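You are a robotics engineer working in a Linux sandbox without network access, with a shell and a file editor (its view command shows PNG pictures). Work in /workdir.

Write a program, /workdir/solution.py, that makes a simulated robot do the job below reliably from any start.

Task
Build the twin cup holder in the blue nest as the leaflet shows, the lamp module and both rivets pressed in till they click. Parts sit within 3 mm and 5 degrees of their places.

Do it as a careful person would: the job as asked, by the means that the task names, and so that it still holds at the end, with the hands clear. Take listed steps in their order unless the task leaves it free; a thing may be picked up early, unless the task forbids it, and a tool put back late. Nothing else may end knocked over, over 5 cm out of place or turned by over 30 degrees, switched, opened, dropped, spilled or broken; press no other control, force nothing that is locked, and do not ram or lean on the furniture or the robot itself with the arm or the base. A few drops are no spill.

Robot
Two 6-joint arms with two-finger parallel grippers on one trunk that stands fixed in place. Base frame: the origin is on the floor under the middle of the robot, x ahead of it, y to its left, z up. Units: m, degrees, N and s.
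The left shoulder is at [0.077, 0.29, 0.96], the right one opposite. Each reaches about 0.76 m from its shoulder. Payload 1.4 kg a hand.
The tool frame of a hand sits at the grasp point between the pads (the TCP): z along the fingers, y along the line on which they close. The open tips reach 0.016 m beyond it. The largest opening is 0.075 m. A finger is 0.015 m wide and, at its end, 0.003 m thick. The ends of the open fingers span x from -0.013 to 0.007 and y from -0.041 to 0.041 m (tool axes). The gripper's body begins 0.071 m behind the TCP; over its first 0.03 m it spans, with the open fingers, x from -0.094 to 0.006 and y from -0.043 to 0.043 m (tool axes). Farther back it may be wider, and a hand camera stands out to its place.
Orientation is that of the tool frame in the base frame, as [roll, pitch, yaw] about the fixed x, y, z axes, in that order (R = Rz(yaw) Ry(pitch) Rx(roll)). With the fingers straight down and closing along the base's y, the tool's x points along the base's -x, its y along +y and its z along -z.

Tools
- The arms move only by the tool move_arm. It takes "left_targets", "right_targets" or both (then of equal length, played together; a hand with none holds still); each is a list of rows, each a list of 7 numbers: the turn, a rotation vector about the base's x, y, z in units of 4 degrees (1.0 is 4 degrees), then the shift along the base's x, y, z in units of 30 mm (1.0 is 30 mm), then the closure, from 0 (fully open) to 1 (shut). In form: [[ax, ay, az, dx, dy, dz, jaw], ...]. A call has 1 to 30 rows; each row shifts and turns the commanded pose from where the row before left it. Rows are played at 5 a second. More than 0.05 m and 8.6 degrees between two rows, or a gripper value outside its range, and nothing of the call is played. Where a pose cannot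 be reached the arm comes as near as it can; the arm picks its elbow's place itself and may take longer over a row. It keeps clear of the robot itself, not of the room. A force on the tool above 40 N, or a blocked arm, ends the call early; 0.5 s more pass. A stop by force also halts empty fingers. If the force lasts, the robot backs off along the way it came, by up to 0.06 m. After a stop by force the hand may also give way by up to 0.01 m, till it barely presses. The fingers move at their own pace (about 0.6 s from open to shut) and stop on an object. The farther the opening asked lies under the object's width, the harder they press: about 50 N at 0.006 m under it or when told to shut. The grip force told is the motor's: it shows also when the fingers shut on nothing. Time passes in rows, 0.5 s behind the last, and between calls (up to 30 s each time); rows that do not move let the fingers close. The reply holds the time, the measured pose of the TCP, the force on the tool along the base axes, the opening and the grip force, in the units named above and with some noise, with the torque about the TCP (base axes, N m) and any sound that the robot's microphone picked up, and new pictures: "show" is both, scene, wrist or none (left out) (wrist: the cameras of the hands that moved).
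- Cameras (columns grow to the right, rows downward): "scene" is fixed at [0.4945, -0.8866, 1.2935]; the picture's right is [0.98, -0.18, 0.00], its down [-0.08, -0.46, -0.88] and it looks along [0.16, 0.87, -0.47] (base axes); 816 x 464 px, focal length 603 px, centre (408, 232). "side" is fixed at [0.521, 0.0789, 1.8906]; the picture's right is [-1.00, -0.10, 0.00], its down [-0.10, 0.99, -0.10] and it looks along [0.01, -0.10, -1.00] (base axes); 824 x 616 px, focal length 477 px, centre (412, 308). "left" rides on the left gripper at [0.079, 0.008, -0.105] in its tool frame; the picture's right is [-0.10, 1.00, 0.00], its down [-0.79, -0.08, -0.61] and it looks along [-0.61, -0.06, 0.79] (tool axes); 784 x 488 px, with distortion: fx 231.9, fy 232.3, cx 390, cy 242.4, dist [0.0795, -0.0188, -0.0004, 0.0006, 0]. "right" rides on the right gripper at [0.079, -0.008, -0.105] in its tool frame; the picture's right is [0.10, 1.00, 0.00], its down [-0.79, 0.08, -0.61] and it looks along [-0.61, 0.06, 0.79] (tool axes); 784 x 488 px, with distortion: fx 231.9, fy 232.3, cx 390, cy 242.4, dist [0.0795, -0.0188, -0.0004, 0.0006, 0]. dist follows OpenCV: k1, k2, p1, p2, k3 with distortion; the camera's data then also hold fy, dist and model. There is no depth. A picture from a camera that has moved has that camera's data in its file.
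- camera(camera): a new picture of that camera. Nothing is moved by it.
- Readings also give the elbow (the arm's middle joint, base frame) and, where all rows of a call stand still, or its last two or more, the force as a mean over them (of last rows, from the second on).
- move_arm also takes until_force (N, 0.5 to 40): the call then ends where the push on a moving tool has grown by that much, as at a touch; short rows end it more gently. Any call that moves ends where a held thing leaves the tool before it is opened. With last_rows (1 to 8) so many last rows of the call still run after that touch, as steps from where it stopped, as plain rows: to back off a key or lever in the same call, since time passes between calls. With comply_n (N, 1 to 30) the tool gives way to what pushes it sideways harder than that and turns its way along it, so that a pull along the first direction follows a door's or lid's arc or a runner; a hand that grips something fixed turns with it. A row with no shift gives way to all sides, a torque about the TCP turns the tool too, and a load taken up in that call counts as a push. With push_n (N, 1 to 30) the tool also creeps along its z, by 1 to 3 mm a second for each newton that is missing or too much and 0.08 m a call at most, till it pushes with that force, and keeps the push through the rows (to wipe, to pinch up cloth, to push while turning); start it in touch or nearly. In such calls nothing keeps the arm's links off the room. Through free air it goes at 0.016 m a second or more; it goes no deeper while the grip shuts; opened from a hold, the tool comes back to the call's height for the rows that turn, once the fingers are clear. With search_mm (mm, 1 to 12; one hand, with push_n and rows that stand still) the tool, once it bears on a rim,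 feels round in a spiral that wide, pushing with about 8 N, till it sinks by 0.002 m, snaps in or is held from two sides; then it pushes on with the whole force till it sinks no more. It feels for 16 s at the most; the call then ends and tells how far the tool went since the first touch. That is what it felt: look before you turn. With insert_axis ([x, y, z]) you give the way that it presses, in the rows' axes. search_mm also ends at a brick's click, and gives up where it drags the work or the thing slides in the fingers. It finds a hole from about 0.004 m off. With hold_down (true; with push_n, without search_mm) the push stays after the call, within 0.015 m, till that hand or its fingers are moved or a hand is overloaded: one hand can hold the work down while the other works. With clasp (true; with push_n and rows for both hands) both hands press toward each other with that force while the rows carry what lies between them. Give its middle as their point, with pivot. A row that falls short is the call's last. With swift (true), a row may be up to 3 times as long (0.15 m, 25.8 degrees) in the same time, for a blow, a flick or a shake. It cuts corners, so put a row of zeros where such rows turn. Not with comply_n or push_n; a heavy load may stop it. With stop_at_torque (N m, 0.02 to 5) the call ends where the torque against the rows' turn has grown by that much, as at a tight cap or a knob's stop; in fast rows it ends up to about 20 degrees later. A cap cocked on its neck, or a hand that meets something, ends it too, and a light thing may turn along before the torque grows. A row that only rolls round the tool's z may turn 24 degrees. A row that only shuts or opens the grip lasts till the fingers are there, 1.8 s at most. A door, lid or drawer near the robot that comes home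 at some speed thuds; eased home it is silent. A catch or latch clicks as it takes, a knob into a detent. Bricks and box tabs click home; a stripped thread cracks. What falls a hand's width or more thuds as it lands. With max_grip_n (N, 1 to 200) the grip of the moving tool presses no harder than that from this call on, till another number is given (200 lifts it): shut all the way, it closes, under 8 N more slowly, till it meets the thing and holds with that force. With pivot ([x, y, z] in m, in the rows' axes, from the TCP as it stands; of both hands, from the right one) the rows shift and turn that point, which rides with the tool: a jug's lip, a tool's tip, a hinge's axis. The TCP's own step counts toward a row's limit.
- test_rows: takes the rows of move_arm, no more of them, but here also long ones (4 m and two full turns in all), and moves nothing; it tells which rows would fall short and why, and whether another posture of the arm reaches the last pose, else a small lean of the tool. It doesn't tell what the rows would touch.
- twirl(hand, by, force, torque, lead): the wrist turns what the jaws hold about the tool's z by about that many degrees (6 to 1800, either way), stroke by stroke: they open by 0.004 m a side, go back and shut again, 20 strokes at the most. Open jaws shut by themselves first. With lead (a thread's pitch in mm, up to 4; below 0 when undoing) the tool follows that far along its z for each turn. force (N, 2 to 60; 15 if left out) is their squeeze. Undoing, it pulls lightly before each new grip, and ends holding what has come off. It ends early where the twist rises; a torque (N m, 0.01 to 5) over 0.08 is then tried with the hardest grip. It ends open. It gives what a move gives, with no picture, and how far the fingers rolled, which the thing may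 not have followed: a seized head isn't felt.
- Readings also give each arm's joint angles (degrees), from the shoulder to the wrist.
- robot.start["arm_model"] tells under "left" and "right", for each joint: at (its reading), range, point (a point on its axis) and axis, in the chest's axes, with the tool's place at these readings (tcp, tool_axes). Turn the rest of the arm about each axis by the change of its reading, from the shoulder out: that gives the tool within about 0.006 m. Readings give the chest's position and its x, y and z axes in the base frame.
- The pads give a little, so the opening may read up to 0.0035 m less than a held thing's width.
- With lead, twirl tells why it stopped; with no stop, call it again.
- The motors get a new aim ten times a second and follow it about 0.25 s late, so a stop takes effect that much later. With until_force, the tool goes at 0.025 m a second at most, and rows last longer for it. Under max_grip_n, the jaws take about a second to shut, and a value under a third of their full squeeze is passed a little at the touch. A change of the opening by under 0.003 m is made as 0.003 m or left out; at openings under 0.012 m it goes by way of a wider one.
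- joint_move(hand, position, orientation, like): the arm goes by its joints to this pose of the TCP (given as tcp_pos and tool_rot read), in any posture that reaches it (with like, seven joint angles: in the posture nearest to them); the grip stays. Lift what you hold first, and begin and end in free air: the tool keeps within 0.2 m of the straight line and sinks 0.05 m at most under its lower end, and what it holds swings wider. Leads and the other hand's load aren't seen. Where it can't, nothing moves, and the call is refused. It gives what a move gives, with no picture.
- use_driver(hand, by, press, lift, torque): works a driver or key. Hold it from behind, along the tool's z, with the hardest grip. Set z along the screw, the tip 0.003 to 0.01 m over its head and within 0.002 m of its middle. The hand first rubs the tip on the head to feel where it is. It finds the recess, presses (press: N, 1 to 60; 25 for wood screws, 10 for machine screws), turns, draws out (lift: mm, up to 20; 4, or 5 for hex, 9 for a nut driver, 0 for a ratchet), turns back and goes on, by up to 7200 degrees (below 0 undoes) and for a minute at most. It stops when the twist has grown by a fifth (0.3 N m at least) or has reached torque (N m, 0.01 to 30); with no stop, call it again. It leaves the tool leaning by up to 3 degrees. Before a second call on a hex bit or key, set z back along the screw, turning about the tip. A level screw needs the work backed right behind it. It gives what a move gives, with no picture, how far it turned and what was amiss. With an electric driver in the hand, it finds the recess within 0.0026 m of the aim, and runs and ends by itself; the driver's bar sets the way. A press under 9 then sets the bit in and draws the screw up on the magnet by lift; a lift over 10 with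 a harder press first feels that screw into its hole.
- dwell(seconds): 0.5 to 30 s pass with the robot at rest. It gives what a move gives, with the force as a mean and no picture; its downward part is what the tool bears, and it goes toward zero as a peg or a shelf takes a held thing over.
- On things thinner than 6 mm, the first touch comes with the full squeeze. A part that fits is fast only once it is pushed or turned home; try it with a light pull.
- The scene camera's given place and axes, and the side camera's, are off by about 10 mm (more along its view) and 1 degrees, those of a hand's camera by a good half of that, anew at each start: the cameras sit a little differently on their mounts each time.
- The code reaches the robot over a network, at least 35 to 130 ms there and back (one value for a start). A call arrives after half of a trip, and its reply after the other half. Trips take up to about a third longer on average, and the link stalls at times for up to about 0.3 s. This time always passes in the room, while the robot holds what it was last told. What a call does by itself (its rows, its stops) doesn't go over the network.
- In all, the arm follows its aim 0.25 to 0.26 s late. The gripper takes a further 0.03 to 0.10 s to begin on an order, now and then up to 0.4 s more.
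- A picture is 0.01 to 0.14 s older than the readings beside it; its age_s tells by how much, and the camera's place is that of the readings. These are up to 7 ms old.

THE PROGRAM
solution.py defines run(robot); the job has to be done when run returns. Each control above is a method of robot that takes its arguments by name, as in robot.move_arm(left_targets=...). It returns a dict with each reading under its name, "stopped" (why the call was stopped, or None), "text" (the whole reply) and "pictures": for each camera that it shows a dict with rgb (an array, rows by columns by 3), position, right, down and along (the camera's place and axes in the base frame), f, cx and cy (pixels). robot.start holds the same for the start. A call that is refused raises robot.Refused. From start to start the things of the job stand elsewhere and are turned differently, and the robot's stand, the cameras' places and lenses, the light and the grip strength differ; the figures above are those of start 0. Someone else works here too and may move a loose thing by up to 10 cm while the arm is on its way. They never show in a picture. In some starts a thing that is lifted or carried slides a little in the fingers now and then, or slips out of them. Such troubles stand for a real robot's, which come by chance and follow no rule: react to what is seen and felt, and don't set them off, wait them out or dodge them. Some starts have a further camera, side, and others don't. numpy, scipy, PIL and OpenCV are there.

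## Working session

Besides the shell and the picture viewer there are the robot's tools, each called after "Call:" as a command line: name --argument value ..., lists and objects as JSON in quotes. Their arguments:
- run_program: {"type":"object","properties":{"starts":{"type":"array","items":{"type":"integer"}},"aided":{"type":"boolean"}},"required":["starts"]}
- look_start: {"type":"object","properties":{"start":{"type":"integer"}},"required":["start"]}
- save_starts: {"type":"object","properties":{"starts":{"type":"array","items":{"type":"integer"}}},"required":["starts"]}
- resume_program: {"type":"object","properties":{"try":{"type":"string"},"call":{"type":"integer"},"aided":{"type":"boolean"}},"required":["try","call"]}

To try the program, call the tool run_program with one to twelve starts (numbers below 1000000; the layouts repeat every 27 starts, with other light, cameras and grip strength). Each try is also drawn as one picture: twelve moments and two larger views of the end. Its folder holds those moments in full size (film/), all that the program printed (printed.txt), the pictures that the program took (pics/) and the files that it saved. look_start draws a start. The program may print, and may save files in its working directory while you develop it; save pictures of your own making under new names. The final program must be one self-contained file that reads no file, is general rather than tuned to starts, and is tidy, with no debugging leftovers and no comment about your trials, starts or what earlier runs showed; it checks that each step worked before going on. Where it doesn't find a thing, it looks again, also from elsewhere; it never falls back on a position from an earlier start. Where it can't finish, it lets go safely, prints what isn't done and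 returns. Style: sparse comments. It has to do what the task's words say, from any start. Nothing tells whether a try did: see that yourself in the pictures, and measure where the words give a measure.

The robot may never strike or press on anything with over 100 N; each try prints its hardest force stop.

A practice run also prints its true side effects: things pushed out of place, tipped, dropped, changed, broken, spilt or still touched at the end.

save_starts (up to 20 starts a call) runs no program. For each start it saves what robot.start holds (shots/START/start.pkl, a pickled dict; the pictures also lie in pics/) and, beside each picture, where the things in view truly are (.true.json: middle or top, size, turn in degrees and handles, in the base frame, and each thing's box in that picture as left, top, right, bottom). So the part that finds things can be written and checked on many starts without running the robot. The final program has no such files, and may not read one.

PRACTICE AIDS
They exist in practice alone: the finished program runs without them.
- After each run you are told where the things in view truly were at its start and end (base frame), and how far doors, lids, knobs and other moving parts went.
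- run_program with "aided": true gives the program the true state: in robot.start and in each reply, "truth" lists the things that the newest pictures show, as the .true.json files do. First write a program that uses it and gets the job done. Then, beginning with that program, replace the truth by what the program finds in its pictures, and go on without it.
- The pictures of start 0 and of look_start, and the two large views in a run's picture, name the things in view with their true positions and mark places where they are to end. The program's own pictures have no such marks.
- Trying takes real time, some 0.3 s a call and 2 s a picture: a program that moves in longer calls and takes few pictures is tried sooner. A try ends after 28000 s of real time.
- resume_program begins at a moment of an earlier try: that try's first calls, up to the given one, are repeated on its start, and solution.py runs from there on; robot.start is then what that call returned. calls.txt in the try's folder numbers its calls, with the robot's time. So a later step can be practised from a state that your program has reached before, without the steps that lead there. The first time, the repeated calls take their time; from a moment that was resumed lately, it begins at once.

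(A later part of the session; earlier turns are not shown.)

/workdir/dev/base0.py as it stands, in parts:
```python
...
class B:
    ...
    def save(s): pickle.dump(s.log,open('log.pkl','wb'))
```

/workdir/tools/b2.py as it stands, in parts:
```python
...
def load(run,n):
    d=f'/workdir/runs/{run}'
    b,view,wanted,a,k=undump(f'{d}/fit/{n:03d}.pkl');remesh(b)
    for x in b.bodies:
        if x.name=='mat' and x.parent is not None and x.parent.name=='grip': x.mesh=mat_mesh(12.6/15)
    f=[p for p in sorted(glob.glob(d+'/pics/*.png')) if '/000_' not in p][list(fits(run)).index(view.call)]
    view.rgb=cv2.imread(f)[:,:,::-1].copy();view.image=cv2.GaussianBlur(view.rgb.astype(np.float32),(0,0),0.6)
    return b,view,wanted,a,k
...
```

Call:
run_program --starts '[81,82,83,84,85,86,87,88,89,90,91,92]'

```text
start 81: the program ran to its end; ended at 730 s after 303 calls; force stops 1, the hardest at 40 N; side effects: none; picture: runs/047_start81/film.png
truly, at the start (base frame, m): assembly nest middle [0.648, 0.032, 0.749], turned -94.0 degrees; holder housing middle [0.686, 0.341, 0.798], turned -91.0 degrees; trim plate middle [0.688, -0.251, 0.773], turned -92.0 degrees; well mat middle [0.553, 0.429, 0.774], turned -91.0 degrees; light ring middle [0.552, 0.318, 0.773], turned -91.0 degrees; centring finger middle [0.461, 0.433, 0.774], turned -91.0 degrees; centring finger middle [0.46, 0.378, 0.774], turned -91.0 degrees; centring finger middle [0.46, 0.323, 0.774], turned -91.0 degrees; well mat middle [0.557, -0.159, 0.774], turned -92.0 degrees; light ring middle [0.553, -0.27, 0.773], turned -92.0 degrees; centring finger middle [0.465, -0.153, 0.774], turned -92.0 degrees; centring finger middle [0.463, -0.208, 0.774], turned -92.0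 degrees; centring finger middle [0.461, -0.263, 0.774], turned -92.0 degrees; push rivet middle [0.551, 0.232, 0.758], turned -91.0 degrees; push rivet middle [0.55, -0.356, 0.758], turned -92.0 degrees; lamp module middle [0.465, -0.328, 0.761], turned -92.0 degrees
truly, at the end (base frame, m): assembly nest middle [0.633, 0.055, 0.749], turned -94.0 degrees; holder housing middle [0.633, 0.055, 0.784], turned -94.0 degrees; trim plate middle [0.632, 0.055, 0.82], turned -94.0 degrees; well mat middle [0.634, 0.111, 0.764], turned -94.0 degrees; light ring middle [0.635, 0.112, 0.81], turned -74.0 degrees; centring finger middle [0.671, 0.087, 0.794], turned -124.0 degrees; centring finger middle [0.598, 0.091, 0.794], turned 116.0 degrees; centring finger middle [0.638, 0.153, 0.794], turned -4.0 degrees; well mat middle [0.627, -0.001, 0.764], turned -94.0 degrees; light ring middle [0.629, -0.002, 0.81], turned -3.0 degrees; centring finger middle [0.666, 0.018, 0.794], turned -64.0 degrees; centring finger middle [0.594, 0.023, 0.794], turned 56.0 degrees; centring finger middle [0.626, -0.043, 0.794], turned 176.0 degrees; push rivet middle [0.671, 0.052, 0.821], turned -124.0 degrees; push rivet middle [0.595, 0.057, 0.821], turned -48.0 degrees; lamp module middle [0.632, 0.055, 0.805], turned -94.0 degrees
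The cup holder is built.

start 82: the program ran to its end; ended at 683 s after 293 calls; force stops 0; side effects: none; picture: runs/047_start82/film.png
truly, at the start (base frame, m): assembly nest middle [0.598, -0.003, 0.749], turned -72.0 degrees; holder housing middle [0.629, 0.295, 0.798], turned -93.0 degrees; trim plate middle [0.617, -0.311, 0.773], turned -90.0 degrees; well mat middle [0.5, 0.389, 0.774], turned -93.0 degrees; light ring middle [0.494, 0.279, 0.773], turned -93.0 degrees; centring finger middle [0.408, 0.398, 0.774], turned -93.0 degrees; centring finger middle [0.405, 0.343, 0.774], turned -93.0 degrees; centring finger middle [0.402, 0.288, 0.774], turned -93.0 degrees; well mat middle [0.483, -0.225, 0.774], turned -90.0 degrees; light ring middle [0.483, -0.336, 0.773], turned -90.0 degrees; centring finger middle [0.391, -0.222, 0.774], turned -90.0 degrees; centring finger middle [0.391, -0.277, 0.774], turned -90.0 degrees; centring finger middle [0.391, -0.332, 0.774], turned -90.0 degrees; push rivet middle [0.489, 0.193, 0.758], turned -93.0 degrees; push rivet middle [0.484, -0.422, 0.758], turned -90.0 degrees; lamp module middle [0.397, -0.397, 0.761], turned -90.0 degrees
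truly, at the end (base frame, m): assembly nest middle [0.584, 0.0, 0.749], turned -88.0 degrees; holder housing middle [0.584, 0.001, 0.784], turned -88.0 degrees; trim plate middle [0.583, 0.001, 0.82], turned -87.0 degrees; well mat middle [0.579, 0.056, 0.764], turned -87.0 degrees; light ring middle [0.58, 0.057, 0.81], turned -54.0 degrees; centring finger middle [0.618, 0.037, 0.794], turned -118.0 degrees; centring finger middle [0.545, 0.034, 0.794], turned 123.0 degrees; centring finger middle [0.579, 0.099, 0.794], turned 2.0 degrees; well mat middle [0.584, -0.055, 0.764], turned -88.0 degrees; light ring middle [0.586, -0.055, 0.81], turned -59.0 degrees; centring finger middle [0.621, -0.032, 0.794], turned -58.0 degrees; centring finger middle [0.548, -0.036, 0.794], turned 62.0 degrees; centring finger middle [0.587, -0.097, 0.794], turned -178.0 degrees; push rivet middle [0.622, 0.002, 0.821], turned -118.0 degrees; push rivet middle [0.546, -0.001, 0.821], turned -88.0 degrees; lamp module middle [0.584, 0.001, 0.805], turned -87.0 degrees
The cup holder is built.

start 83: the program ran to its end; ended at 871 s after 371 calls; force stops 0; side effects: none; picture: runs/047_start83/film.png
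truly, at the start (base frame, m): assembly nest middle [0.681, 0.002, 0.749], turned -106.0 degrees; holder housing middle [0.689, 0.289, 0.798], turned -90.0 degrees; trim plate middle [0.691, -0.325, 0.773], turned -96.0 degrees; well mat middle [0.555, 0.376, 0.774], turned -90.0 degrees; light ring middle [0.555, 0.265, 0.773], turned -90.0 degrees; centring finger middle [0.463, 0.38, 0.774], turned -90.0 degrees; centring finger middle [0.462, 0.325, 0.774], turned -90.0 degrees; centring finger middle [0.462, 0.27, 0.774], turned -90.0 degrees; well mat middle [0.567, -0.224, 0.774], turned -96.0 degrees; light ring middle [0.555, -0.335, 0.773], turned -96.0 degrees; centring finger middle [0.475, -0.212, 0.774], turned -96.0 degrees; centring finger middle [0.47, -0.267, 0.774], turned -96.0 degrees; centring finger middle [0.464, -0.321, 0.774], turned -96.0 degrees; push rivet middle [0.554, 0.179, 0.758], turned -90.0 degrees; push rivet middle [0.546, -0.42, 0.758], turned -96.0 degrees; lamp module middle [0.463, -0.387, 0.761], turned -96.0 degrees
truly, at the end (base frame, m): assembly nest middle [0.657, -0.004, 0.749], turned -91.0 degrees; holder housing middle [0.657, -0.003, 0.784], turned -91.0 degrees; trim plate middle [0.657, -0.003, 0.82], turned -91.0 degrees; well mat middle [0.656, 0.053, 0.764], turned -91.0 degrees; light ring middle [0.658, 0.052, 0.81], turned -91.0 degrees; centring finger middle [0.694, 0.031, 0.794], turned -121.0 degrees; centring finger middle [0.62, 0.033, 0.794], turned 119.0 degrees; centring finger middle [0.658, 0.096, 0.794], turned -1.0 degrees; well mat middle [0.654, -0.059, 0.764], turned -91.0 degrees; light ring middle [0.656, -0.059, 0.81], turned -71.0 degrees; centring finger middle [0.692, -0.038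, 0.794], turned -61.0 degrees; centring finger middle [0.619, -0.037, 0.794], turned 59.0 degrees; centring finger middle [0.655, -0.101, 0.794], turned 179.0 degrees; push rivet middle [0.695, -0.004, 0.82], turned -120.0 degrees; push rivet middle [0.619, -0.003, 0.821], turned -91.0 degrees; lamp module middle [0.657, -0.003, 0.805], turned -91.0 degrees
The cup holder is built.

start 84: the program ran to its end; ended at 723 s after 307 calls; force stops 0; side effects: none; picture: runs/047_start84/film.png
truly, at the start (base frame, m): assembly nest middle [0.639, 0.032, 0.749], turned -89.0 degrees; holder housing middle [0.69, 0.351, 0.798], turned -86.0 degrees; trim plate middle [0.676, -0.249, 0.773], turned -92.0 degrees; well mat middle [0.55, 0.429, 0.774], turned -86.0 degrees; light ring middle [0.557, 0.319, 0.773], turned -86.0 degrees; centring finger middle [0.458, 0.426, 0.774], turned -86.0 degrees; centring finger middle [0.462, 0.371, 0.774], turned -86.0 degrees; centring finger middle [0.465, 0.317, 0.774], turned -86.0 degrees; well mat middle [0.545, -0.159, 0.774], turned -92.0 degrees; light ring middle [0.542, -0.27, 0.773], turned -92.0 degrees; centring finger middle [0.453, -0.153, 0.774], turned -92.0 degrees; centring finger middle [0.451, -0.208, 0.774], turned -92.0 degrees; centring finger middle [0.45, -0.263, 0.774], turned -92.0 degrees; push rivet middle [0.563, 0.233, 0.758], turned -86.0 degrees; push rivet middle [0.539, -0.355, 0.758], turned -92.0 degrees; lamp module middle [0.454, -0.328, 0.761], turned -92.0 degrees
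truly, at the end (base frame, m): assembly nest middle [0.617, 0.035, 0.749], turned -95.0 degrees; holder housing middle [0.616, 0.035, 0.784], turned -95.0 degrees; trim plate middle [0.617, 0.035, 0.82], turned -94.0 degrees; well mat middle [0.619, 0.092, 0.764], turned -95.0 degrees; light ring middle [0.621, 0.092, 0.81], turned -95.0 degrees; centring finger middle [0.655, 0.067, 0.794], turned -125.0 degrees; centring finger middle [0.582, 0.073, 0.794], turned 115.0 degrees; centring finger middle [0.624, 0.133, 0.794], turned -5.0 degrees; well mat middle [0.61, -0.02, 0.764], turned -95.0 degrees; light ring middle [0.609, -0.022, 0.81], turned -32.0 degrees; centring finger middle [0.65, -0.002, 0.794], turned -65.0 degrees; centring finger middle [0.577, 0.004, 0.794], turned 55.0 degrees; centring finger middle [0.608, -0.063, 0.794], turned 175.0 degrees; push rivet middle [0.655, 0.032, 0.82], turned -125.0 degrees; push rivet middle [0.579, 0.039, 0.821], turned -49.0 degrees; lamp module middle [0.616, 0.035, 0.805], turned -94.0 degrees
The cup holder is built.

start 85: the program ran to its end; ended at 719 s after 313 calls; force stops 0; side effects: none; picture: runs/047_start85/film.png
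truly, at the start (base frame, m): assembly nest middle [0.616, 0.005, 0.749], turned -98.0 degrees; holder housing middle [0.64, 0.299, 0.798], turned -88.0 degrees; trim plate middle [0.636, -0.322, 0.773], turned -94.0 degrees; well mat middle [0.503, 0.381, 0.774], turned -88.0 degrees; light ring middle [0.507, 0.27, 0.773], turned -88.0 degrees; centring finger middle [0.411, 0.38, 0.774], turned -88.0 degrees; centring finger middle [0.413, 0.325, 0.774], turned -88.0 degrees; centring finger middle [0.415, 0.27, 0.774], turned -88.0 degrees; well mat middle [0.508, -0.226, 0.774], turned -94.0 degrees; light ring middle [0.5, -0.337, 0.773], turned -94.0 degrees; centring finger middle [0.416, -0.217, 0.774], turned -94.0 degrees; centring finger middle [0.412, -0.272, 0.774], turned -94.0 degrees; centring finger middle [0.409, -0.327, 0.774], turned -94.0 degrees; push rivet middle [0.511, 0.184, 0.758], turned -88.0 degrees; push rivet middle [0.495, -0.423, 0.758], turned -94.0 degrees; lamp module middle [0.411, -0.392, 0.761], turned -94.0 degrees
truly, at the end (base frame, m): assembly nest middle [0.595, -0.006, 0.749], turned -86.0 degrees; holder housing middle [0.595, -0.006, 0.784], turned -86.0 degrees; trim plate middle [0.594, -0.005, 0.82], turned -86.0 degrees; well mat middle [0.589, 0.05, 0.764], turned -85.0 degrees; light ring middle [0.591, 0.051, 0.81], turned -53.0 degrees; centring finger middle [0.628, 0.032, 0.794], turned -116.0 degrees; centring finger middle [0.555, 0.027, 0.794], turned 124.0 degrees; centring finger middle [0.588, 0.093, 0.794], turned 4.0 degrees; well mat middle [0.597, -0.061, 0.764], turned -87.0 degrees; light ring middle [0.598, -0.062, 0.81], turned -56.0 degrees; centring finger middle [0.633, -0.038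, 0.794], turned -56.0 degrees; centring finger middle [0.56, -0.043, 0.794], turned 64.0 degrees; centring finger middle [0.601, -0.103, 0.794], turned -176.0 degrees; push rivet middle [0.633, -0.003, 0.821], turned -116.0 degrees; push rivet middle [0.557, -0.008, 0.821], turned -86.0 degrees; lamp module middle [0.595, -0.006, 0.805], turned -86.0 degrees
The cup holder is built.

start 86: the program ran to its end; ended at 779 s after 325 calls; force stops 0; side effects: none; picture: runs/047_start86/film.png
truly, at the start (base frame, m): assembly nest middle [0.597, -0.004, 0.749], turned -85.0 degrees; holder housing middle [0.641, 0.278, 0.798], turned -91.0 degrees; trim plate middle [0.628, -0.288, 0.773], turned -91.0 degrees; well mat middle [0.509, 0.368, 0.774], turned -91.0 degrees; light ring middle [0.507, 0.257, 0.773], turned -91.0 degrees; centring finger middle [0.417, 0.372, 0.774], turned -91.0 degrees; centring finger middle [0.416, 0.317, 0.774], turned -91.0 degrees; centring finger middle [0.415, 0.262, 0.774], turned -91.0 degrees; well mat middle [0.496, -0.199, 0.774], turned -91.0 degrees; light ring middle [0.494, -0.31, 0.773], turned -91.0 degrees; centring finger middle [0.404, -0.194, 0.774], turned -91.0 degrees; centring finger middle [0.403, -0.249, 0.774], turned -91.0 degrees; centring finger middle [0.402, -0.304, 0.774], turned -91.0 degrees; push rivet middle [0.506, 0.171, 0.758], turned -91.0 degrees; push rivet middle [0.492, -0.395, 0.758], turned -91.0 degrees; lamp module middle [0.407, -0.369, 0.761], turned -91.0 degrees
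truly, at the end (base frame, m): assembly nest middle [0.583, 0.003, 0.749], turned -86.0 degrees; holder housing middle [0.582, 0.003, 0.784], turned -85.0 degrees; trim plate middle [0.582, 0.004, 0.82], turned -85.0 degrees; well mat middle [0.576, 0.059, 0.764], turned -85.0 degrees; light ring middle [0.577, 0.06, 0.81], turned -55.0 degrees; centring finger middle [0.616, 0.041, 0.794], turned -115.0 degrees; centring finger middle [0.543, 0.035, 0.794], turned 124.0 degrees; centring finger middle [0.574, 0.102, 0.794], turned 5.0 degrees; well mat middle [0.585, -0.052, 0.764], turned -86.0 degrees; light ring middle [0.587, -0.054, 0.81], turned 5.0 degrees; centring finger middle [0.621, -0.028, 0.794], turned -55.0 degrees; centring finger middle [0.548, -0.034, 0.794], turned 64.0 degrees; centring finger middle [0.59, -0.095, 0.794], turned -176.0 degrees; push rivet middle [0.62, 0.006, 0.821], turned -116.0 degrees; push rivet middle [0.545, 0.0, 0.821], turned -85.0 degrees; lamp module middle [0.582, 0.003, 0.805], turned -86.0 degrees
The cup holder is built.

start 87: the program ran to its end; ended at 738 s after 322 calls; force stops 0; side effects: none; picture: runs/047_start87/film.png
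truly, at the start (base frame, m): assembly nest middle [0.597, -0.003, 0.749], turned -102.0 degrees; holder housing middle [0.634, 0.311, 0.798], turned -90.0 degrees; trim plate middle [0.627, -0.325, 0.773], turned -97.0 degrees; well mat middle [0.5, 0.399, 0.774], turned -90.0 degrees; light ring middle [0.5, 0.288, 0.773], turned -90.0 degrees; centring finger middle [0.408, 0.402, 0.774], turned -90.0 degrees; centring finger middle [0.408, 0.347, 0.774], turned -90.0 degrees; centring finger middle [0.407, 0.292, 0.774], turned -90.0 degrees; well mat middle [0.504, -0.222, 0.774], turned -97.0 degrees; light ring middle [0.491, -0.332, 0.773], turned -97.0 degrees; centring finger middle [0.413, -0.208, 0.774], turned -97.0 degrees; centring finger middle [0.407, -0.262, 0.774], turned -97.0 degrees; centring finger middle [0.4, -0.317, 0.774], turned -97.0 degrees; push rivet middle [0.499, 0.202, 0.758], turned -90.0 degrees; push rivet middle [0.48, -0.418, 0.758], turned -97.0 degrees; lamp module middle [0.398, -0.382, 0.761], turned -97.0 degrees
truly, at the end (base frame, m): assembly nest middle [0.586, 0.005, 0.749], turned -97.0 degrees; holder housing middle [0.586, 0.006, 0.784], turned -97.0 degrees; trim plate middle [0.585, 0.006, 0.82], turned -97.0 degrees; well mat middle [0.59, 0.062, 0.764], turned -97.0 degrees; light ring middle [0.591, 0.062, 0.81], turned -64.0 degrees; centring finger middle [0.626, 0.037, 0.794], turned -127.0 degrees; centring finger middle [0.553, 0.045, 0.794], turned 113.0 degrees; centring finger middle [0.597, 0.104, 0.794], turned -7.0 degrees; well mat middle [0.577, -0.049, 0.764], turned -97.0 degrees; light ring middle [0.58, -0.051, 0.81], turned -7.0 degrees; centring finger middle [0.617, -0.033, 0.794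], turned -67.0 degrees; centring finger middle [0.545, -0.024, 0.794], turned 53.0 degrees; centring finger middle [0.574, -0.092, 0.794], turned 173.0 degrees; push rivet middle [0.623, 0.002, 0.821], turned -127.0 degrees; push rivet middle [0.548, 0.011, 0.821], turned -52.0 degrees; lamp module middle [0.586, 0.006, 0.805], turned -97.0 degrees
The cup holder is built.

start 88: the program ran to its end; ended at 741 s after 312 calls; force stops 0; side effects: none; picture: runs/047_start88/film.png
truly, at the start (base frame, m): assembly nest middle [0.666, -0.004, 0.749], turned -85.0 degrees; holder housing middle [0.678, 0.294, 0.798], turned -92.0 degrees; trim plate middle [0.676, -0.323, 0.773], turned -96.0 degrees; well mat middle [0.547, 0.385, 0.774], turned -92.0 degrees; light ring middle [0.543, 0.274, 0.773], turned -92.0 degrees; centring finger middle [0.455, 0.392, 0.774], turned -92.0 degrees; centring finger middle [0.453, 0.337, 0.774], turned -92.0 degrees; centring finger middle [0.451, 0.282, 0.774], turned -92.0 degrees; well mat middle [0.551, -0.223, 0.774], turned -96.0 degrees; light ring middle [0.54, -0.334, 0.773], turned -96.0 degrees; centring finger middle [0.46, -0.211, 0.774], turned -96.0 degrees; centring finger middle [0.454, -0.266, 0.774], turned -96.0 degrees; centring finger middle [0.449, -0.321, 0.774], turned -96.0 degrees; push rivet middle [0.54, 0.188, 0.758], turned -92.0 degrees; push rivet middle [0.532, -0.419, 0.758], turned -96.0 degrees; lamp module middle [0.449, -0.386, 0.761], turned -96.0 degrees
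truly, at the end (base frame, m): assembly nest middle [0.642, 0.002, 0.749], turned -89.0 degrees; holder housing middle [0.642, 0.002, 0.784], turned -88.0 degrees; trim plate middle [0.642, 0.002, 0.82], turned -88.0 degrees; well mat middle [0.638, 0.058, 0.764], turned -88.0 degrees; light ring middle [0.64, 0.058, 0.81], turned -68.0 degrees; centring finger middle [0.677, 0.038, 0.794], turned -118.0 degrees; centring finger middle [0.604, 0.035, 0.794], turned 122.0 degrees; centring finger middle [0.639, 0.1, 0.794], turned 2.0 degrees; well mat middle [0.642, -0.054, 0.764], turned -89.0 degrees; light ring middle [0.643, -0.054, 0.81], turned -68.0 degrees; centring finger middle [0.679, -0.032, 0.794], turned -58.0 degrees; centring finger middle [0.606, -0.034, 0.794], turned 62.0 degrees; centring finger middle [0.645, -0.096, 0.794], turned -178.0 degrees; push rivet middle [0.68, 0.003, 0.821], turned -119.0 degrees; push rivet middle [0.604, 0.001, 0.821], turned -88.0 degrees; lamp module middle [0.642, 0.002, 0.805], turned -88.0 degrees
The cup holder is built.

start 89: the program ran to its end; ended at 749 s after 316 calls; force stops 0; side effects: none; picture: runs/047_start89/film.png
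truly, at the start (base frame, m): assembly nest middle [0.64, 0.09, 0.749], turned -90.0 degrees; holder housing middle [0.681, 0.369, 0.798], turned -88.0 degrees; trim plate middle [0.681, -0.203, 0.773], turned -84.0 degrees; well mat middle [0.545, 0.452, 0.774], turned -88.0 degrees; light ring middle [0.548, 0.341, 0.773], turned -88.0 degrees; centring finger middle [0.452, 0.451, 0.774], turned -88.0 degrees; centring finger middle [0.454, 0.396, 0.774], turned -88.0 degrees; centring finger middle [0.456, 0.342, 0.774], turned -88.0 degrees; well mat middle [0.539, -0.131, 0.774], turned -84.0 degrees; light ring middle [0.55, -0.241, 0.773], turned -84.0 degrees; centring finger middle [0.447, -0.137, 0.774], turned -84.0 degrees; centring finger middle [0.453, -0.192, 0.774], turned -84.0 degrees; centring finger middle [0.458, -0.247, 0.774], turned -84.0 degrees; push rivet middle [0.551, 0.255, 0.758], turned -88.0 degrees; push rivet middle [0.559, -0.327, 0.758], turned -84.0 degrees; lamp module middle [0.471, -0.311, 0.761], turned -84.0 degrees
truly, at the end (base frame, m): assembly nest middle [0.556, 0.077, 0.749], turned -84.0 degrees; holder housing middle [0.555, 0.077, 0.784], turned -84.0 degrees; trim plate middle [0.555, 0.077, 0.82], turned -84.0 degrees; well mat middle [0.548, 0.133, 0.764], turned -84.0 degrees; light ring middle [0.547, 0.134, 0.81], turned -84.0 degrees; centring finger middle [0.587, 0.115, 0.794], turned -114.0 degrees; centring finger middle [0.515, 0.108, 0.794], turned 126.0 degrees; centring finger middle [0.545, 0.175, 0.794], turned 6.0 degrees; well mat middle [0.559, 0.021, 0.764], turned -84.0 degrees; light ring middle [0.561, 0.021, 0.81], turned -24.0 degrees; centring finger middle [0.595, 0.047, 0.794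], turned -54.0 degrees; centring finger middle [0.522, 0.039, 0.794], turned 66.0 degrees; centring finger middle [0.565, -0.02, 0.794], turned -174.0 degrees; push rivet middle [0.593, 0.081, 0.821], turned -84.0 degrees; push rivet middle [0.518, 0.073, 0.821], turned -39.0 degrees; lamp module middle [0.555, 0.077, 0.805], turned -84.0 degrees
The cup holder is built.

start 90: the program ran to its end; ended at 754 s after 320 calls; force stops 0; side effects: none; picture: runs/047_start90/film.png
truly, at the start (base frame, m): assembly nest middle [0.59, -0.06, 0.749], turned -90.0 degrees; holder housing middle [0.64, 0.234, 0.798], turned -85.0 degrees; trim plate middle [0.655, -0.335, 0.773], turned -90.0 degrees; well mat middle [0.498, 0.308, 0.774], turned -85.0 degrees; light ring middle [0.508, 0.198, 0.773], turned -85.0 degrees; centring finger middle [0.406, 0.303, 0.774], turned -85.0 degrees; centring finger middle [0.411, 0.248, 0.774], turned -85.0 degrees; centring finger middle [0.416, 0.193, 0.774], turned -85.0 degrees; well mat middle [0.52, -0.249, 0.774], turned -90.0 degrees; light ring middle [0.521, -0.36, 0.773], turned -90.0 degrees; centring finger middle [0.428, -0.246, 0.774], turned -90.0 degrees; centring finger middle [0.428, -0.301, 0.774], turned -90.0 degrees; centring finger middle [0.429, -0.356, 0.774], turned -90.0 degrees; push rivet middle [0.516, 0.112, 0.758], turned -85.0 degrees; push rivet middle [0.521, -0.446, 0.758], turned -90.0 degrees; lamp module middle [0.435, -0.421, 0.761], turned -90.0 degrees
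truly, at the end (base frame, m): assembly nest middle [0.579, -0.068, 0.749], turned -93.0 degrees; holder housing middle [0.578, -0.067, 0.784], turned -93.0 degrees; trim plate middle [0.578, -0.066, 0.82], turned -93.0 degrees; well mat middle [0.58, -0.011, 0.764], turned -93.0 degrees; light ring middle [0.58, -0.011, 0.81], turned -61.0 degrees; centring finger middle [0.617, -0.034, 0.794], turned -124.0 degrees; centring finger middle [0.543, -0.03, 0.794], turned 117.0 degrees; centring finger middle [0.584, 0.031, 0.794], turned -3.0 degrees; well mat middle [0.573, -0.122, 0.764], turned -93.0 degrees; light ring middle [0.574, -0.123, 0.81], turned -62.0 degrees; centring finger middle [0.612, -0.103, 0.794], turned -63.0 degrees; centring finger middle [0.539, -0.1, 0.794], turned 57.0 degrees; centring finger middle [0.572, -0.165, 0.794], turned 177.0 degrees; push rivet middle [0.616, -0.069, 0.821], turned -138.0 degrees; push rivet middle [0.54, -0.065, 0.821], turned -78.0 degrees; lamp module middle [0.578, -0.067, 0.805], turned -93.0 degrees
The cup holder is built.

start 91: the program ran to its end; ended at 664 s after 294 calls; force stops 0; side effects: none; picture: runs/047_start91/film.png
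truly, at the start (base frame, m): assembly nest middle [0.64, 0.04, 0.749], turned -90.0 degrees; holder housing middle [0.676, 0.325, 0.798], turned -96.0 degrees; trim plate middle [0.683, -0.238, 0.773], turned -91.0 degrees; well mat middle [0.553, 0.426, 0.774], turned -96.0 degrees; light ring middle [0.541, 0.315, 0.773], turned -96.0 degrees; centring finger middle [0.461, 0.439, 0.774], turned -96.0 degrees; centring finger middle [0.455, 0.384, 0.774], turned -96.0 degrees; centring finger middle [0.449, 0.329, 0.774], turned -96.0 degrees; well mat middle [0.55, -0.148, 0.774], turned -91.0 degrees; light ring middle [0.548, -0.259, 0.773], turned -91.0 degrees; centring finger middle [0.458, -0.143, 0.774], turned -91.0 degrees; centring finger middle [0.457, -0.198, 0.774], turned -91.0 degrees; centring finger middle [0.456, -0.253, 0.774], turned -91.0 degrees; push rivet middle [0.531, 0.23, 0.758], turned -96.0 degrees; push rivet middle [0.547, -0.345, 0.758], turned -91.0 degrees; lamp module middle [0.461, -0.318, 0.761], turned -91.0 degrees
truly, at the end (base frame, m): assembly nest middle [0.626, 0.051, 0.749], turned -99.0 degrees; holder housing middle [0.626, 0.052, 0.784], turned -99.0 degrees; trim plate middle [0.625, 0.052, 0.82], turned -99.0 degrees; well mat middle [0.633, 0.107, 0.764], turned -99.0 degrees; light ring middle [0.634, 0.107, 0.81], turned -79.0 degrees; centring finger middle [0.667, 0.08, 0.794], turned -129.0 degrees; centring finger middle [0.595, 0.092, 0.794], turned 111.0 degrees; centring finger middle [0.641, 0.148, 0.794], turned -9.0 degrees; well mat middle [0.615, -0.003, 0.764], turned -100.0 degrees; light ring middle [0.617, -0.003, 0.81], turned -20.0 degrees; centring finger middle [0.656, 0.012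, 0.794], turned -69.0 degrees; centring finger middle [0.584, 0.024, 0.794], turned 51.0 degrees; centring finger middle [0.61, -0.045, 0.794], turned 171.0 degrees; push rivet middle [0.663, 0.045, 0.821], turned -129.0 degrees; push rivet middle [0.588, 0.058, 0.821], turned -54.0 degrees; lamp module middle [0.626, 0.052, 0.805], turned -99.0 degrees
The cup holder is built.

start 92: the program ran to its end; ended at 720 s after 299 calls; force stops 0; side effects: none; picture: runs/047_start92/film.png
truly, at the start (base frame, m): assembly nest middle [0.534, -0.016, 0.749], turned -99.0 degrees; holder housing middle [0.576, 0.273, 0.798], turned -98.0 degrees; trim plate middle [0.597, -0.303, 0.773], turned -89.0 degrees; well mat middle [0.456, 0.379, 0.774], turned -98.0 degrees; light ring middle [0.44, 0.269, 0.773], turned -98.0 degrees; centring finger middle [0.365, 0.395, 0.774], turned -98.0 degrees; centring finger middle [0.358, 0.341, 0.774], turned -98.0 degrees; centring finger middle [0.35, 0.286, 0.774], turned -98.0 degrees; well mat middle [0.461, -0.219, 0.774], turned -89.0 degrees; light ring middle [0.463, -0.33, 0.773], turned -89.0 degrees; centring finger middle [0.369, -0.218, 0.774], turned -89.0 degrees; centring finger middle [0.37, -0.273, 0.774], turned -89.0 degrees; centring finger middle [0.371, -0.328, 0.774], turned -89.0 degrees; push rivet middle [0.428, 0.184, 0.758], turned -98.0 degrees; push rivet middle [0.465, -0.416, 0.758], turned -89.0 degrees; lamp module middle [0.379, -0.393, 0.761], turned -89.0 degrees
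truly, at the end (base frame, m): assembly nest middle [0.511, 0.0, 0.749], turned -91.0 degrees; holder housing middle [0.512, 0.0, 0.784], turned -91.0 degrees; trim plate middle [0.512, 0.001, 0.82], turned -91.0 degrees; well mat middle [0.511, 0.056, 0.764], turned -92.0 degrees; light ring middle [0.513, 0.056, 0.81], turned -63.0 degrees; centring finger middle [0.549, 0.034, 0.794], turned -122.0 degrees; centring finger middle [0.476, 0.036, 0.794], turned 119.0 degrees; centring finger middle [0.514, 0.098, 0.794], turned -1.0 degrees; well mat middle [0.509, -0.056, 0.764], turned -91.0 degrees; light ring middle [0.51, -0.056, 0.81], turned -2.0 degrees; centring finger middle [0.547, -0.035, 0.794], turned -61.0 degrees; centring finger middle [0.474, -0.033, 0.794], turned 59.0 degrees; centring finger middle [0.51, -0.098, 0.794], turned 179.0 degrees; push rivet middle [0.55, -0.001, 0.821], turned -122.0 degrees; push rivet middle [0.474, 0.001, 0.821], turned -91.0 degrees; lamp module middle [0.512, 0.0, 0.805], turned -92.0 degrees
The cup holder is built.
```

```bash
cd /workdir && cmp solution.py old/c12/final_solution.txt && echo same && cat tools/meas.py && python3 tools/meas.py <<'EOF'
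81 648 32 -94 633 55 -94 633 55 -94 634 111 -94 635 112 627 -1 -94 629 -2
82 598 -3 -72 584 0 -88 584 1 -88 579 56 -87 580 57 584 -55 -88 586 -55
83 681 2 -106 657 -4 -91 657 -3 -91 656 53 -91 658 52 654 -59 -91 656 -59
84 639 32 -89 617 35 -95 616 35 -95 619 92 -95 621 92 610 -20 -95 609 -22
85 616 5 -98 595 -6 -86 595 -6 -86 589 50 -85 591 51 597 -61 -87 598 -62
86 597 -4 -85 583 3 -86 582 3 -85 576 59 -85 577 60 585 -52 -86 587 -54
87 597 -3 -102 586 5 -97 586 6 -97 590 62 -97 591 62 577 -49 -97 580 -51
88 666 -4 -85 642 2 -89 642 2 -88 638 58 -88 640 58 642 -54 -89 643 -54
89 640 90 -90 556 77 -84 555 77 -84 548 133 -84 547 134 559 21 -84 561 21
90 590 -60 -90 579 -68 -93 578 -67 -93 580 -11 -93 580 -11 573 -122 -93 574 -123
91 640 40 -90 626 51 -99 626 52 -99 633 107 -99 634 107 615 -3 -100 617 -3
92 534 -16 -99 511 0 -91 512 0 -91 511 56 -92 513 56 509 -56 -91 510 -56
EOF
ls runs | tail -14; ls runs/047_start89 runs/047_start89/pics | head -60
```

```text
same
"""stdin rows: start  nest0(x y yaw) nest1(x y yaw) housing(x y yaw) matL(x y yaw) ringL(x y) matR(x y yaw) ringR(x y), in mm"""
import sys, numpy as np
for l in sys.stdin:
    v = np.array(l.split(), float)
    if not len(v): continue
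    n0, n1, h, mL, rL, mR, rR = v[1:4], v[4:7], v[7:10], v[10:13], v[13:15], v[15:18], v[18:20]
    a = np.radians(h[2] + 90); R = np.array([[np.cos(a), np.sin(a)], [-np.sin(a), np.cos(a)]])
    def off(p, s):
        q = R @ (p[:2] - h[:2]); return '(%+.1f %+.1f)=%.1f' % (q[0], s * q[1] - 56, np.hypot(q[0], s * q[1] - 56))
    print(int(v[0]), 'nest %.0fmm %+.0f°' % (np.hypot(*(n1 - n0)[:2]), n1[2] - n0[2]), '| mats', off(mL, 1), '%+.0f°' % (mL[2] - h[2]), off(mR, -1), '%+.0f°' % (mR[2] - h[2]), '| rings', off(rL, 1), off(rR, -1))
81 nest 27mm +0° | mats (-2.9 -0.1)=2.9 +0° (-2.1 +0.3)=2.1 +0° | rings (-2.0 +1.0)=2.2 (-0.0 +1.1)=1.1
82 nest 14mm -16° | mats (-3.1 -0.9)=3.2 +1° (-2.0 -0.0)=2.0 +0° | rings (-2.0 +0.1)=2.0 (+0.0 +0.0)=0.1
83 nest 25mm +15° | mats (-2.0 -0.0)=2.0 +0° (-2.0 +0.0)=2.0 +0° | rings (+0.0 -1.0)=1.0 (-0.0 +0.0)=0.0
84 nest 22mm -6° | mats (-2.0 +1.0)=2.2 +0° (-1.2 -0.7)=1.4 +0° | rings (+0.0 +1.2)=1.2 (-2.0 +1.4)=2.4
85 nest 24mm +12° | mats (-2.1 +0.3)=2.1 +1° (-1.8 -1.0)=2.1 -1° | rings (-0.0 +1.1)=1.1 (-0.9 +0.1)=0.9
86 nest 16mm -1° | mats (-1.1 +0.3)=1.1 +0° (-1.8 -0.9)=2.0 -1° | rings (-0.0 +1.2)=1.2 (+0.0 +1.2)=1.2
87 nest 14mm +5° | mats (-2.9 +0.1)=2.9 +0° (-2.2 -0.3)=2.3 +0° | rings (-1.9 +0.2)=1.9 (+1.0 +1.3)=1.6
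88 nest 25mm -4° | mats (-2.0 +0.1)=2.0 +0° (-2.0 -0.0)=2.0 -1° | rings (-0.0 +0.0)=0.1 (-1.0 +0.0)=1.0
89 nest 85mm +6° | mats (-1.1 +0.4)=1.2 +0° (-1.9 +0.1)=1.9 +0° | rings (-2.0 +1.5)=2.5 (+0.1 +0.3)=0.3
90 nest 14mm -3° | mats (-0.9 +0.0)=0.9 +0° (-2.1 -0.8)=2.3 +0° | rings (-0.9 +0.0)=0.9 (-1.1 +0.1)=1.1
91 nest 18mm -9° | mats (-1.7 -0.6)=1.8 +0° (-2.3 +0.0)=2.3 -1° | rings (-0.7 -0.4)=0.8 (-0.3 -0.3)=0.4
92 nest 28mm +8° | mats (-2.0 -0.0)=2.0 -1° (-2.0 +0.0)=2.0 +0° | rings (+0.0 +0.0)=0.0 (-1.0 +0.0)=1.0
046_start98
046_start99
047_start81
047_start82
047_start83
047_start84
047_start85
047_start86
047_start87
047_start88
047_start89
047_start90
047_start91
047_start92
runs/047_start89:
calls.txt
film
film.png
pics
printed.txt
solution.py

runs/047_start89/pics:
000_left.json
000_left.png
000_right.json
000_right.png
000_scene.json
000_scene.png
000_side.json
000_side.png
002_left.json
002_left.png
003_right.json
003_right.png
006_left.json
006_left.png
007_right.json
007_right.png
012_left.json
012_left.png
017_left.json
017_left.png
020_left.json
020_left.png
021_left.json
021_left.png
033_left.json
033_left.png
036_left.json
036_left.png
037_left.json
037_left.png
041_left.json
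041_left.png
043_left.json
043_left.png
044_left.json
044_left.png
046_left.json
046_left.png
050_left.json
050_left.png
052_left.json
052_left.png
055_left.json
055_left.png
057_left.json
057_left.png
058_left.json
058_left.png
059_left.json
059_left.png
063_left.json
```

View /workdir/runs/047_start89/film.png

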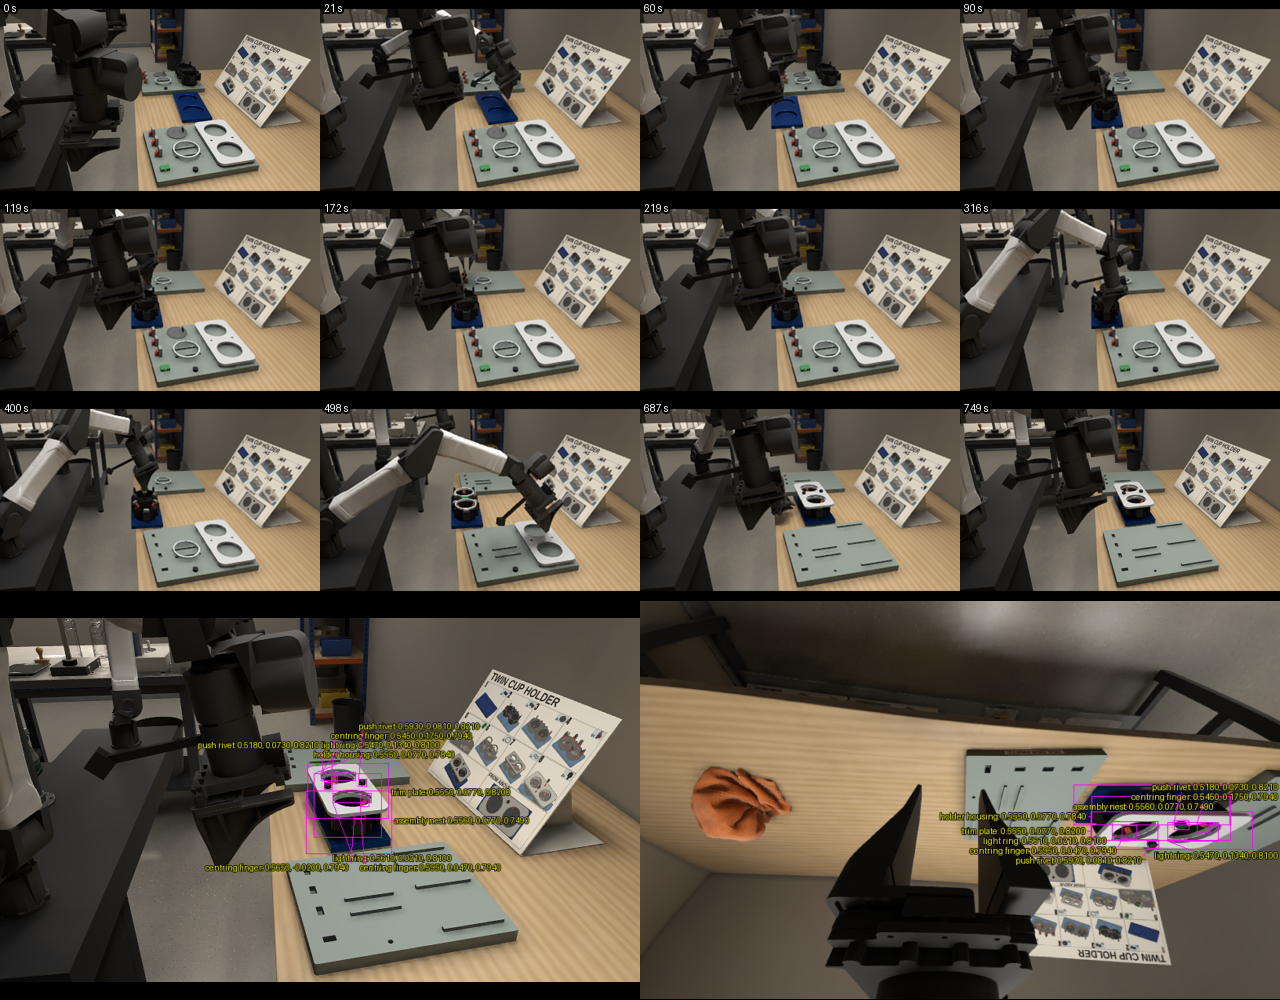

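View /workdir/runs/047_start83/film.png

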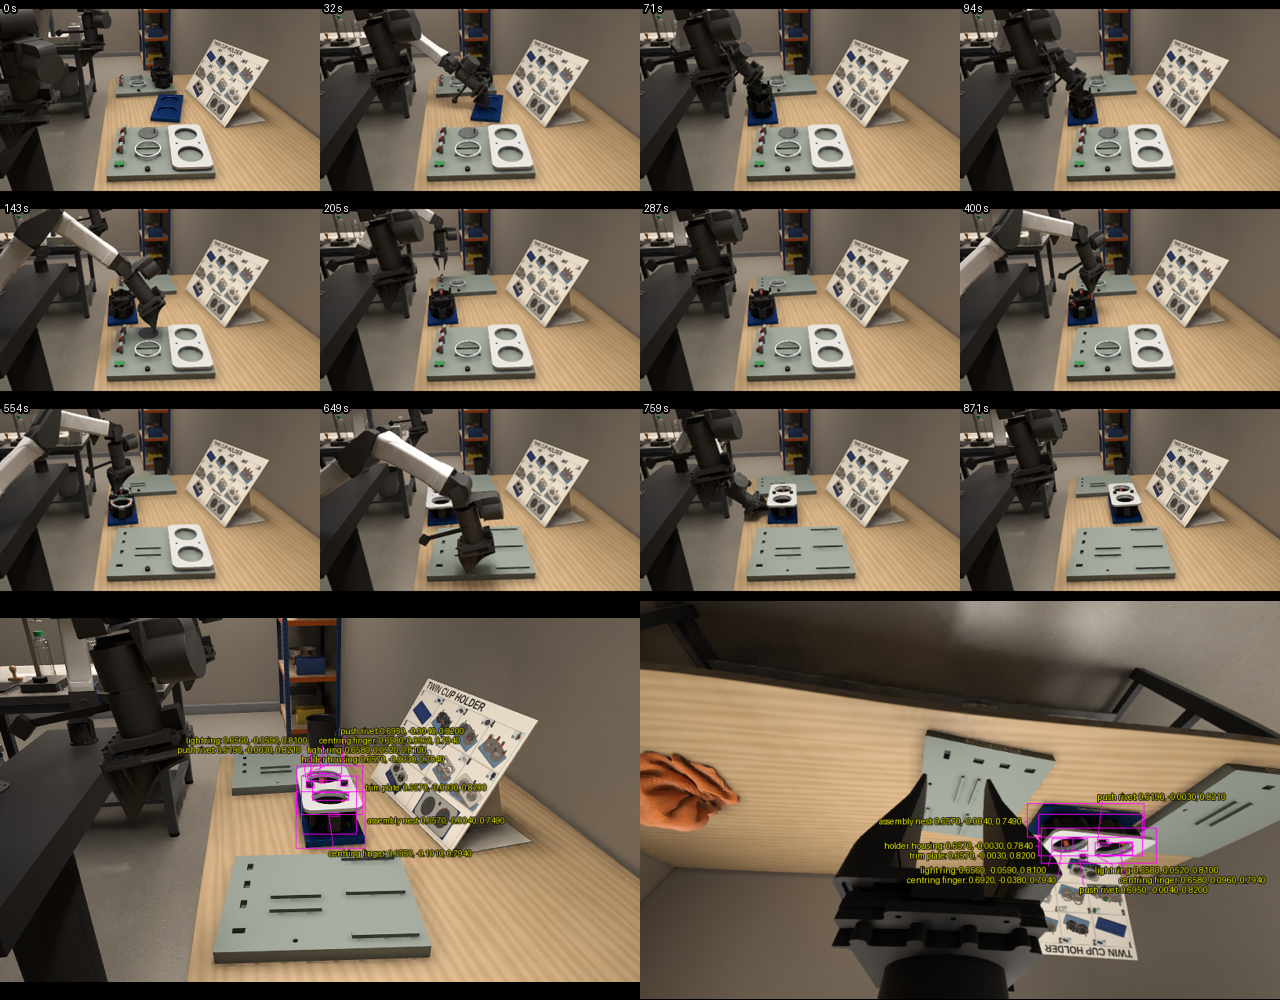

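```bash
cd /workdir && cat runs/047_start89/printed.txt; head -30 runs/047_start89/calls.txt | cut -c1-200; echo; cat runs/047_start83/printed.txt; wc -l runs/047_start*/calls.txt; wc solution.py
```

```text
The cup holder is built.
1 2.3 s move_arm
2 3.2 s move_arm
3 5.1 s move_arm
4 7.9 s move_arm
5 8.7 s move_arm
6 10.2 s move_arm
7 15.4 s move_arm
8 16.3 s joint_move
9 20.7 s move_arm
10 30.2 s move_arm
11 31.0 s joint_move
12 33.0 s move_arm
13 36.7 s joint_move
14 40.3 s move_arm
15 42.9 s move_arm
16 44.6 s move_arm
17 45.8 s move_arm
18 47.5 s move_arm
19 49.1 s move_arm
20 50.7 s move_arm
21 52.8 s move_arm
22 55.0 s move_arm
23 55.8 s joint_move
24 58.5 s move_arm
25 60.2 s joint_move
26 64.7 s move_arm
27 67.2 s move_arm
28 68.9 s move_arm
29 70.1 s move_arm
30 76.8 s move_arm

The cup holder is built.
  303 runs/047_start81/calls.txt
  293 runs/047_start82/calls.txt
  371 runs/047_start83/calls.txt
  307 runs/047_start84/calls.txt
  313 runs/047_start85/calls.txt
  325 runs/047_start86/calls.txt
  322 runs/047_start87/calls.txt
  312 runs/047_start88/calls.txt
  316 runs/047_start89/calls.txt
  320 runs/047_start90/calls.txt
  294 runs/047_start91/calls.txt
  299 runs/047_start92/calls.txt
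 3775 total
 1669  9948 80221 solution.py
```

```bash
cd /workdir && ls runs/047_start89/film && python3 - <<'EOF'
from PIL import Image
import glob, json
f = sorted(glob.glob('runs/047_start89/film/*'))
ims = [Image.open(x).convert('RGB') for x in f[:2]]
ims += [Image.open('runs/047_start89/pics/%s.png' % n).convert('RGB') for n in ('002_left', '003_right', '006_left', '007_right')]
W = max(i.width for i in ims); H = max(i.height for i in ims)
o = Image.new('RGB', (2 * W, 3 * H))
for k, i in enumerate(ims): o.paste(i, ((k % 2) * W, (k // 2) * H))
o.save('/tmp/s89.png')
for n in ('002_left', '003_right', '006_left', '007_right', '012_left'):
    print(n, json.load(open('runs/047_start89/pics/%s.json' % n))['position'])
EOF
```

```text
00_0s.png
01_21s.png
02_60s.png
03_90s.png
04_119s.png
05_172s.png
06_219s.png
07_316s.png
08_400s.png
09_498s.png
10_687s.png
11_749s.png
002_left [0.2279, 0.2336, 1.0882]
003_right [0.228, -0.236, 1.0864]
006_left [0.2844, 0.2081, 1.0066]
007_right [0.2859, -0.2139, 1.009]
012_left [0.4926, 0.0985, 0.8517]
```

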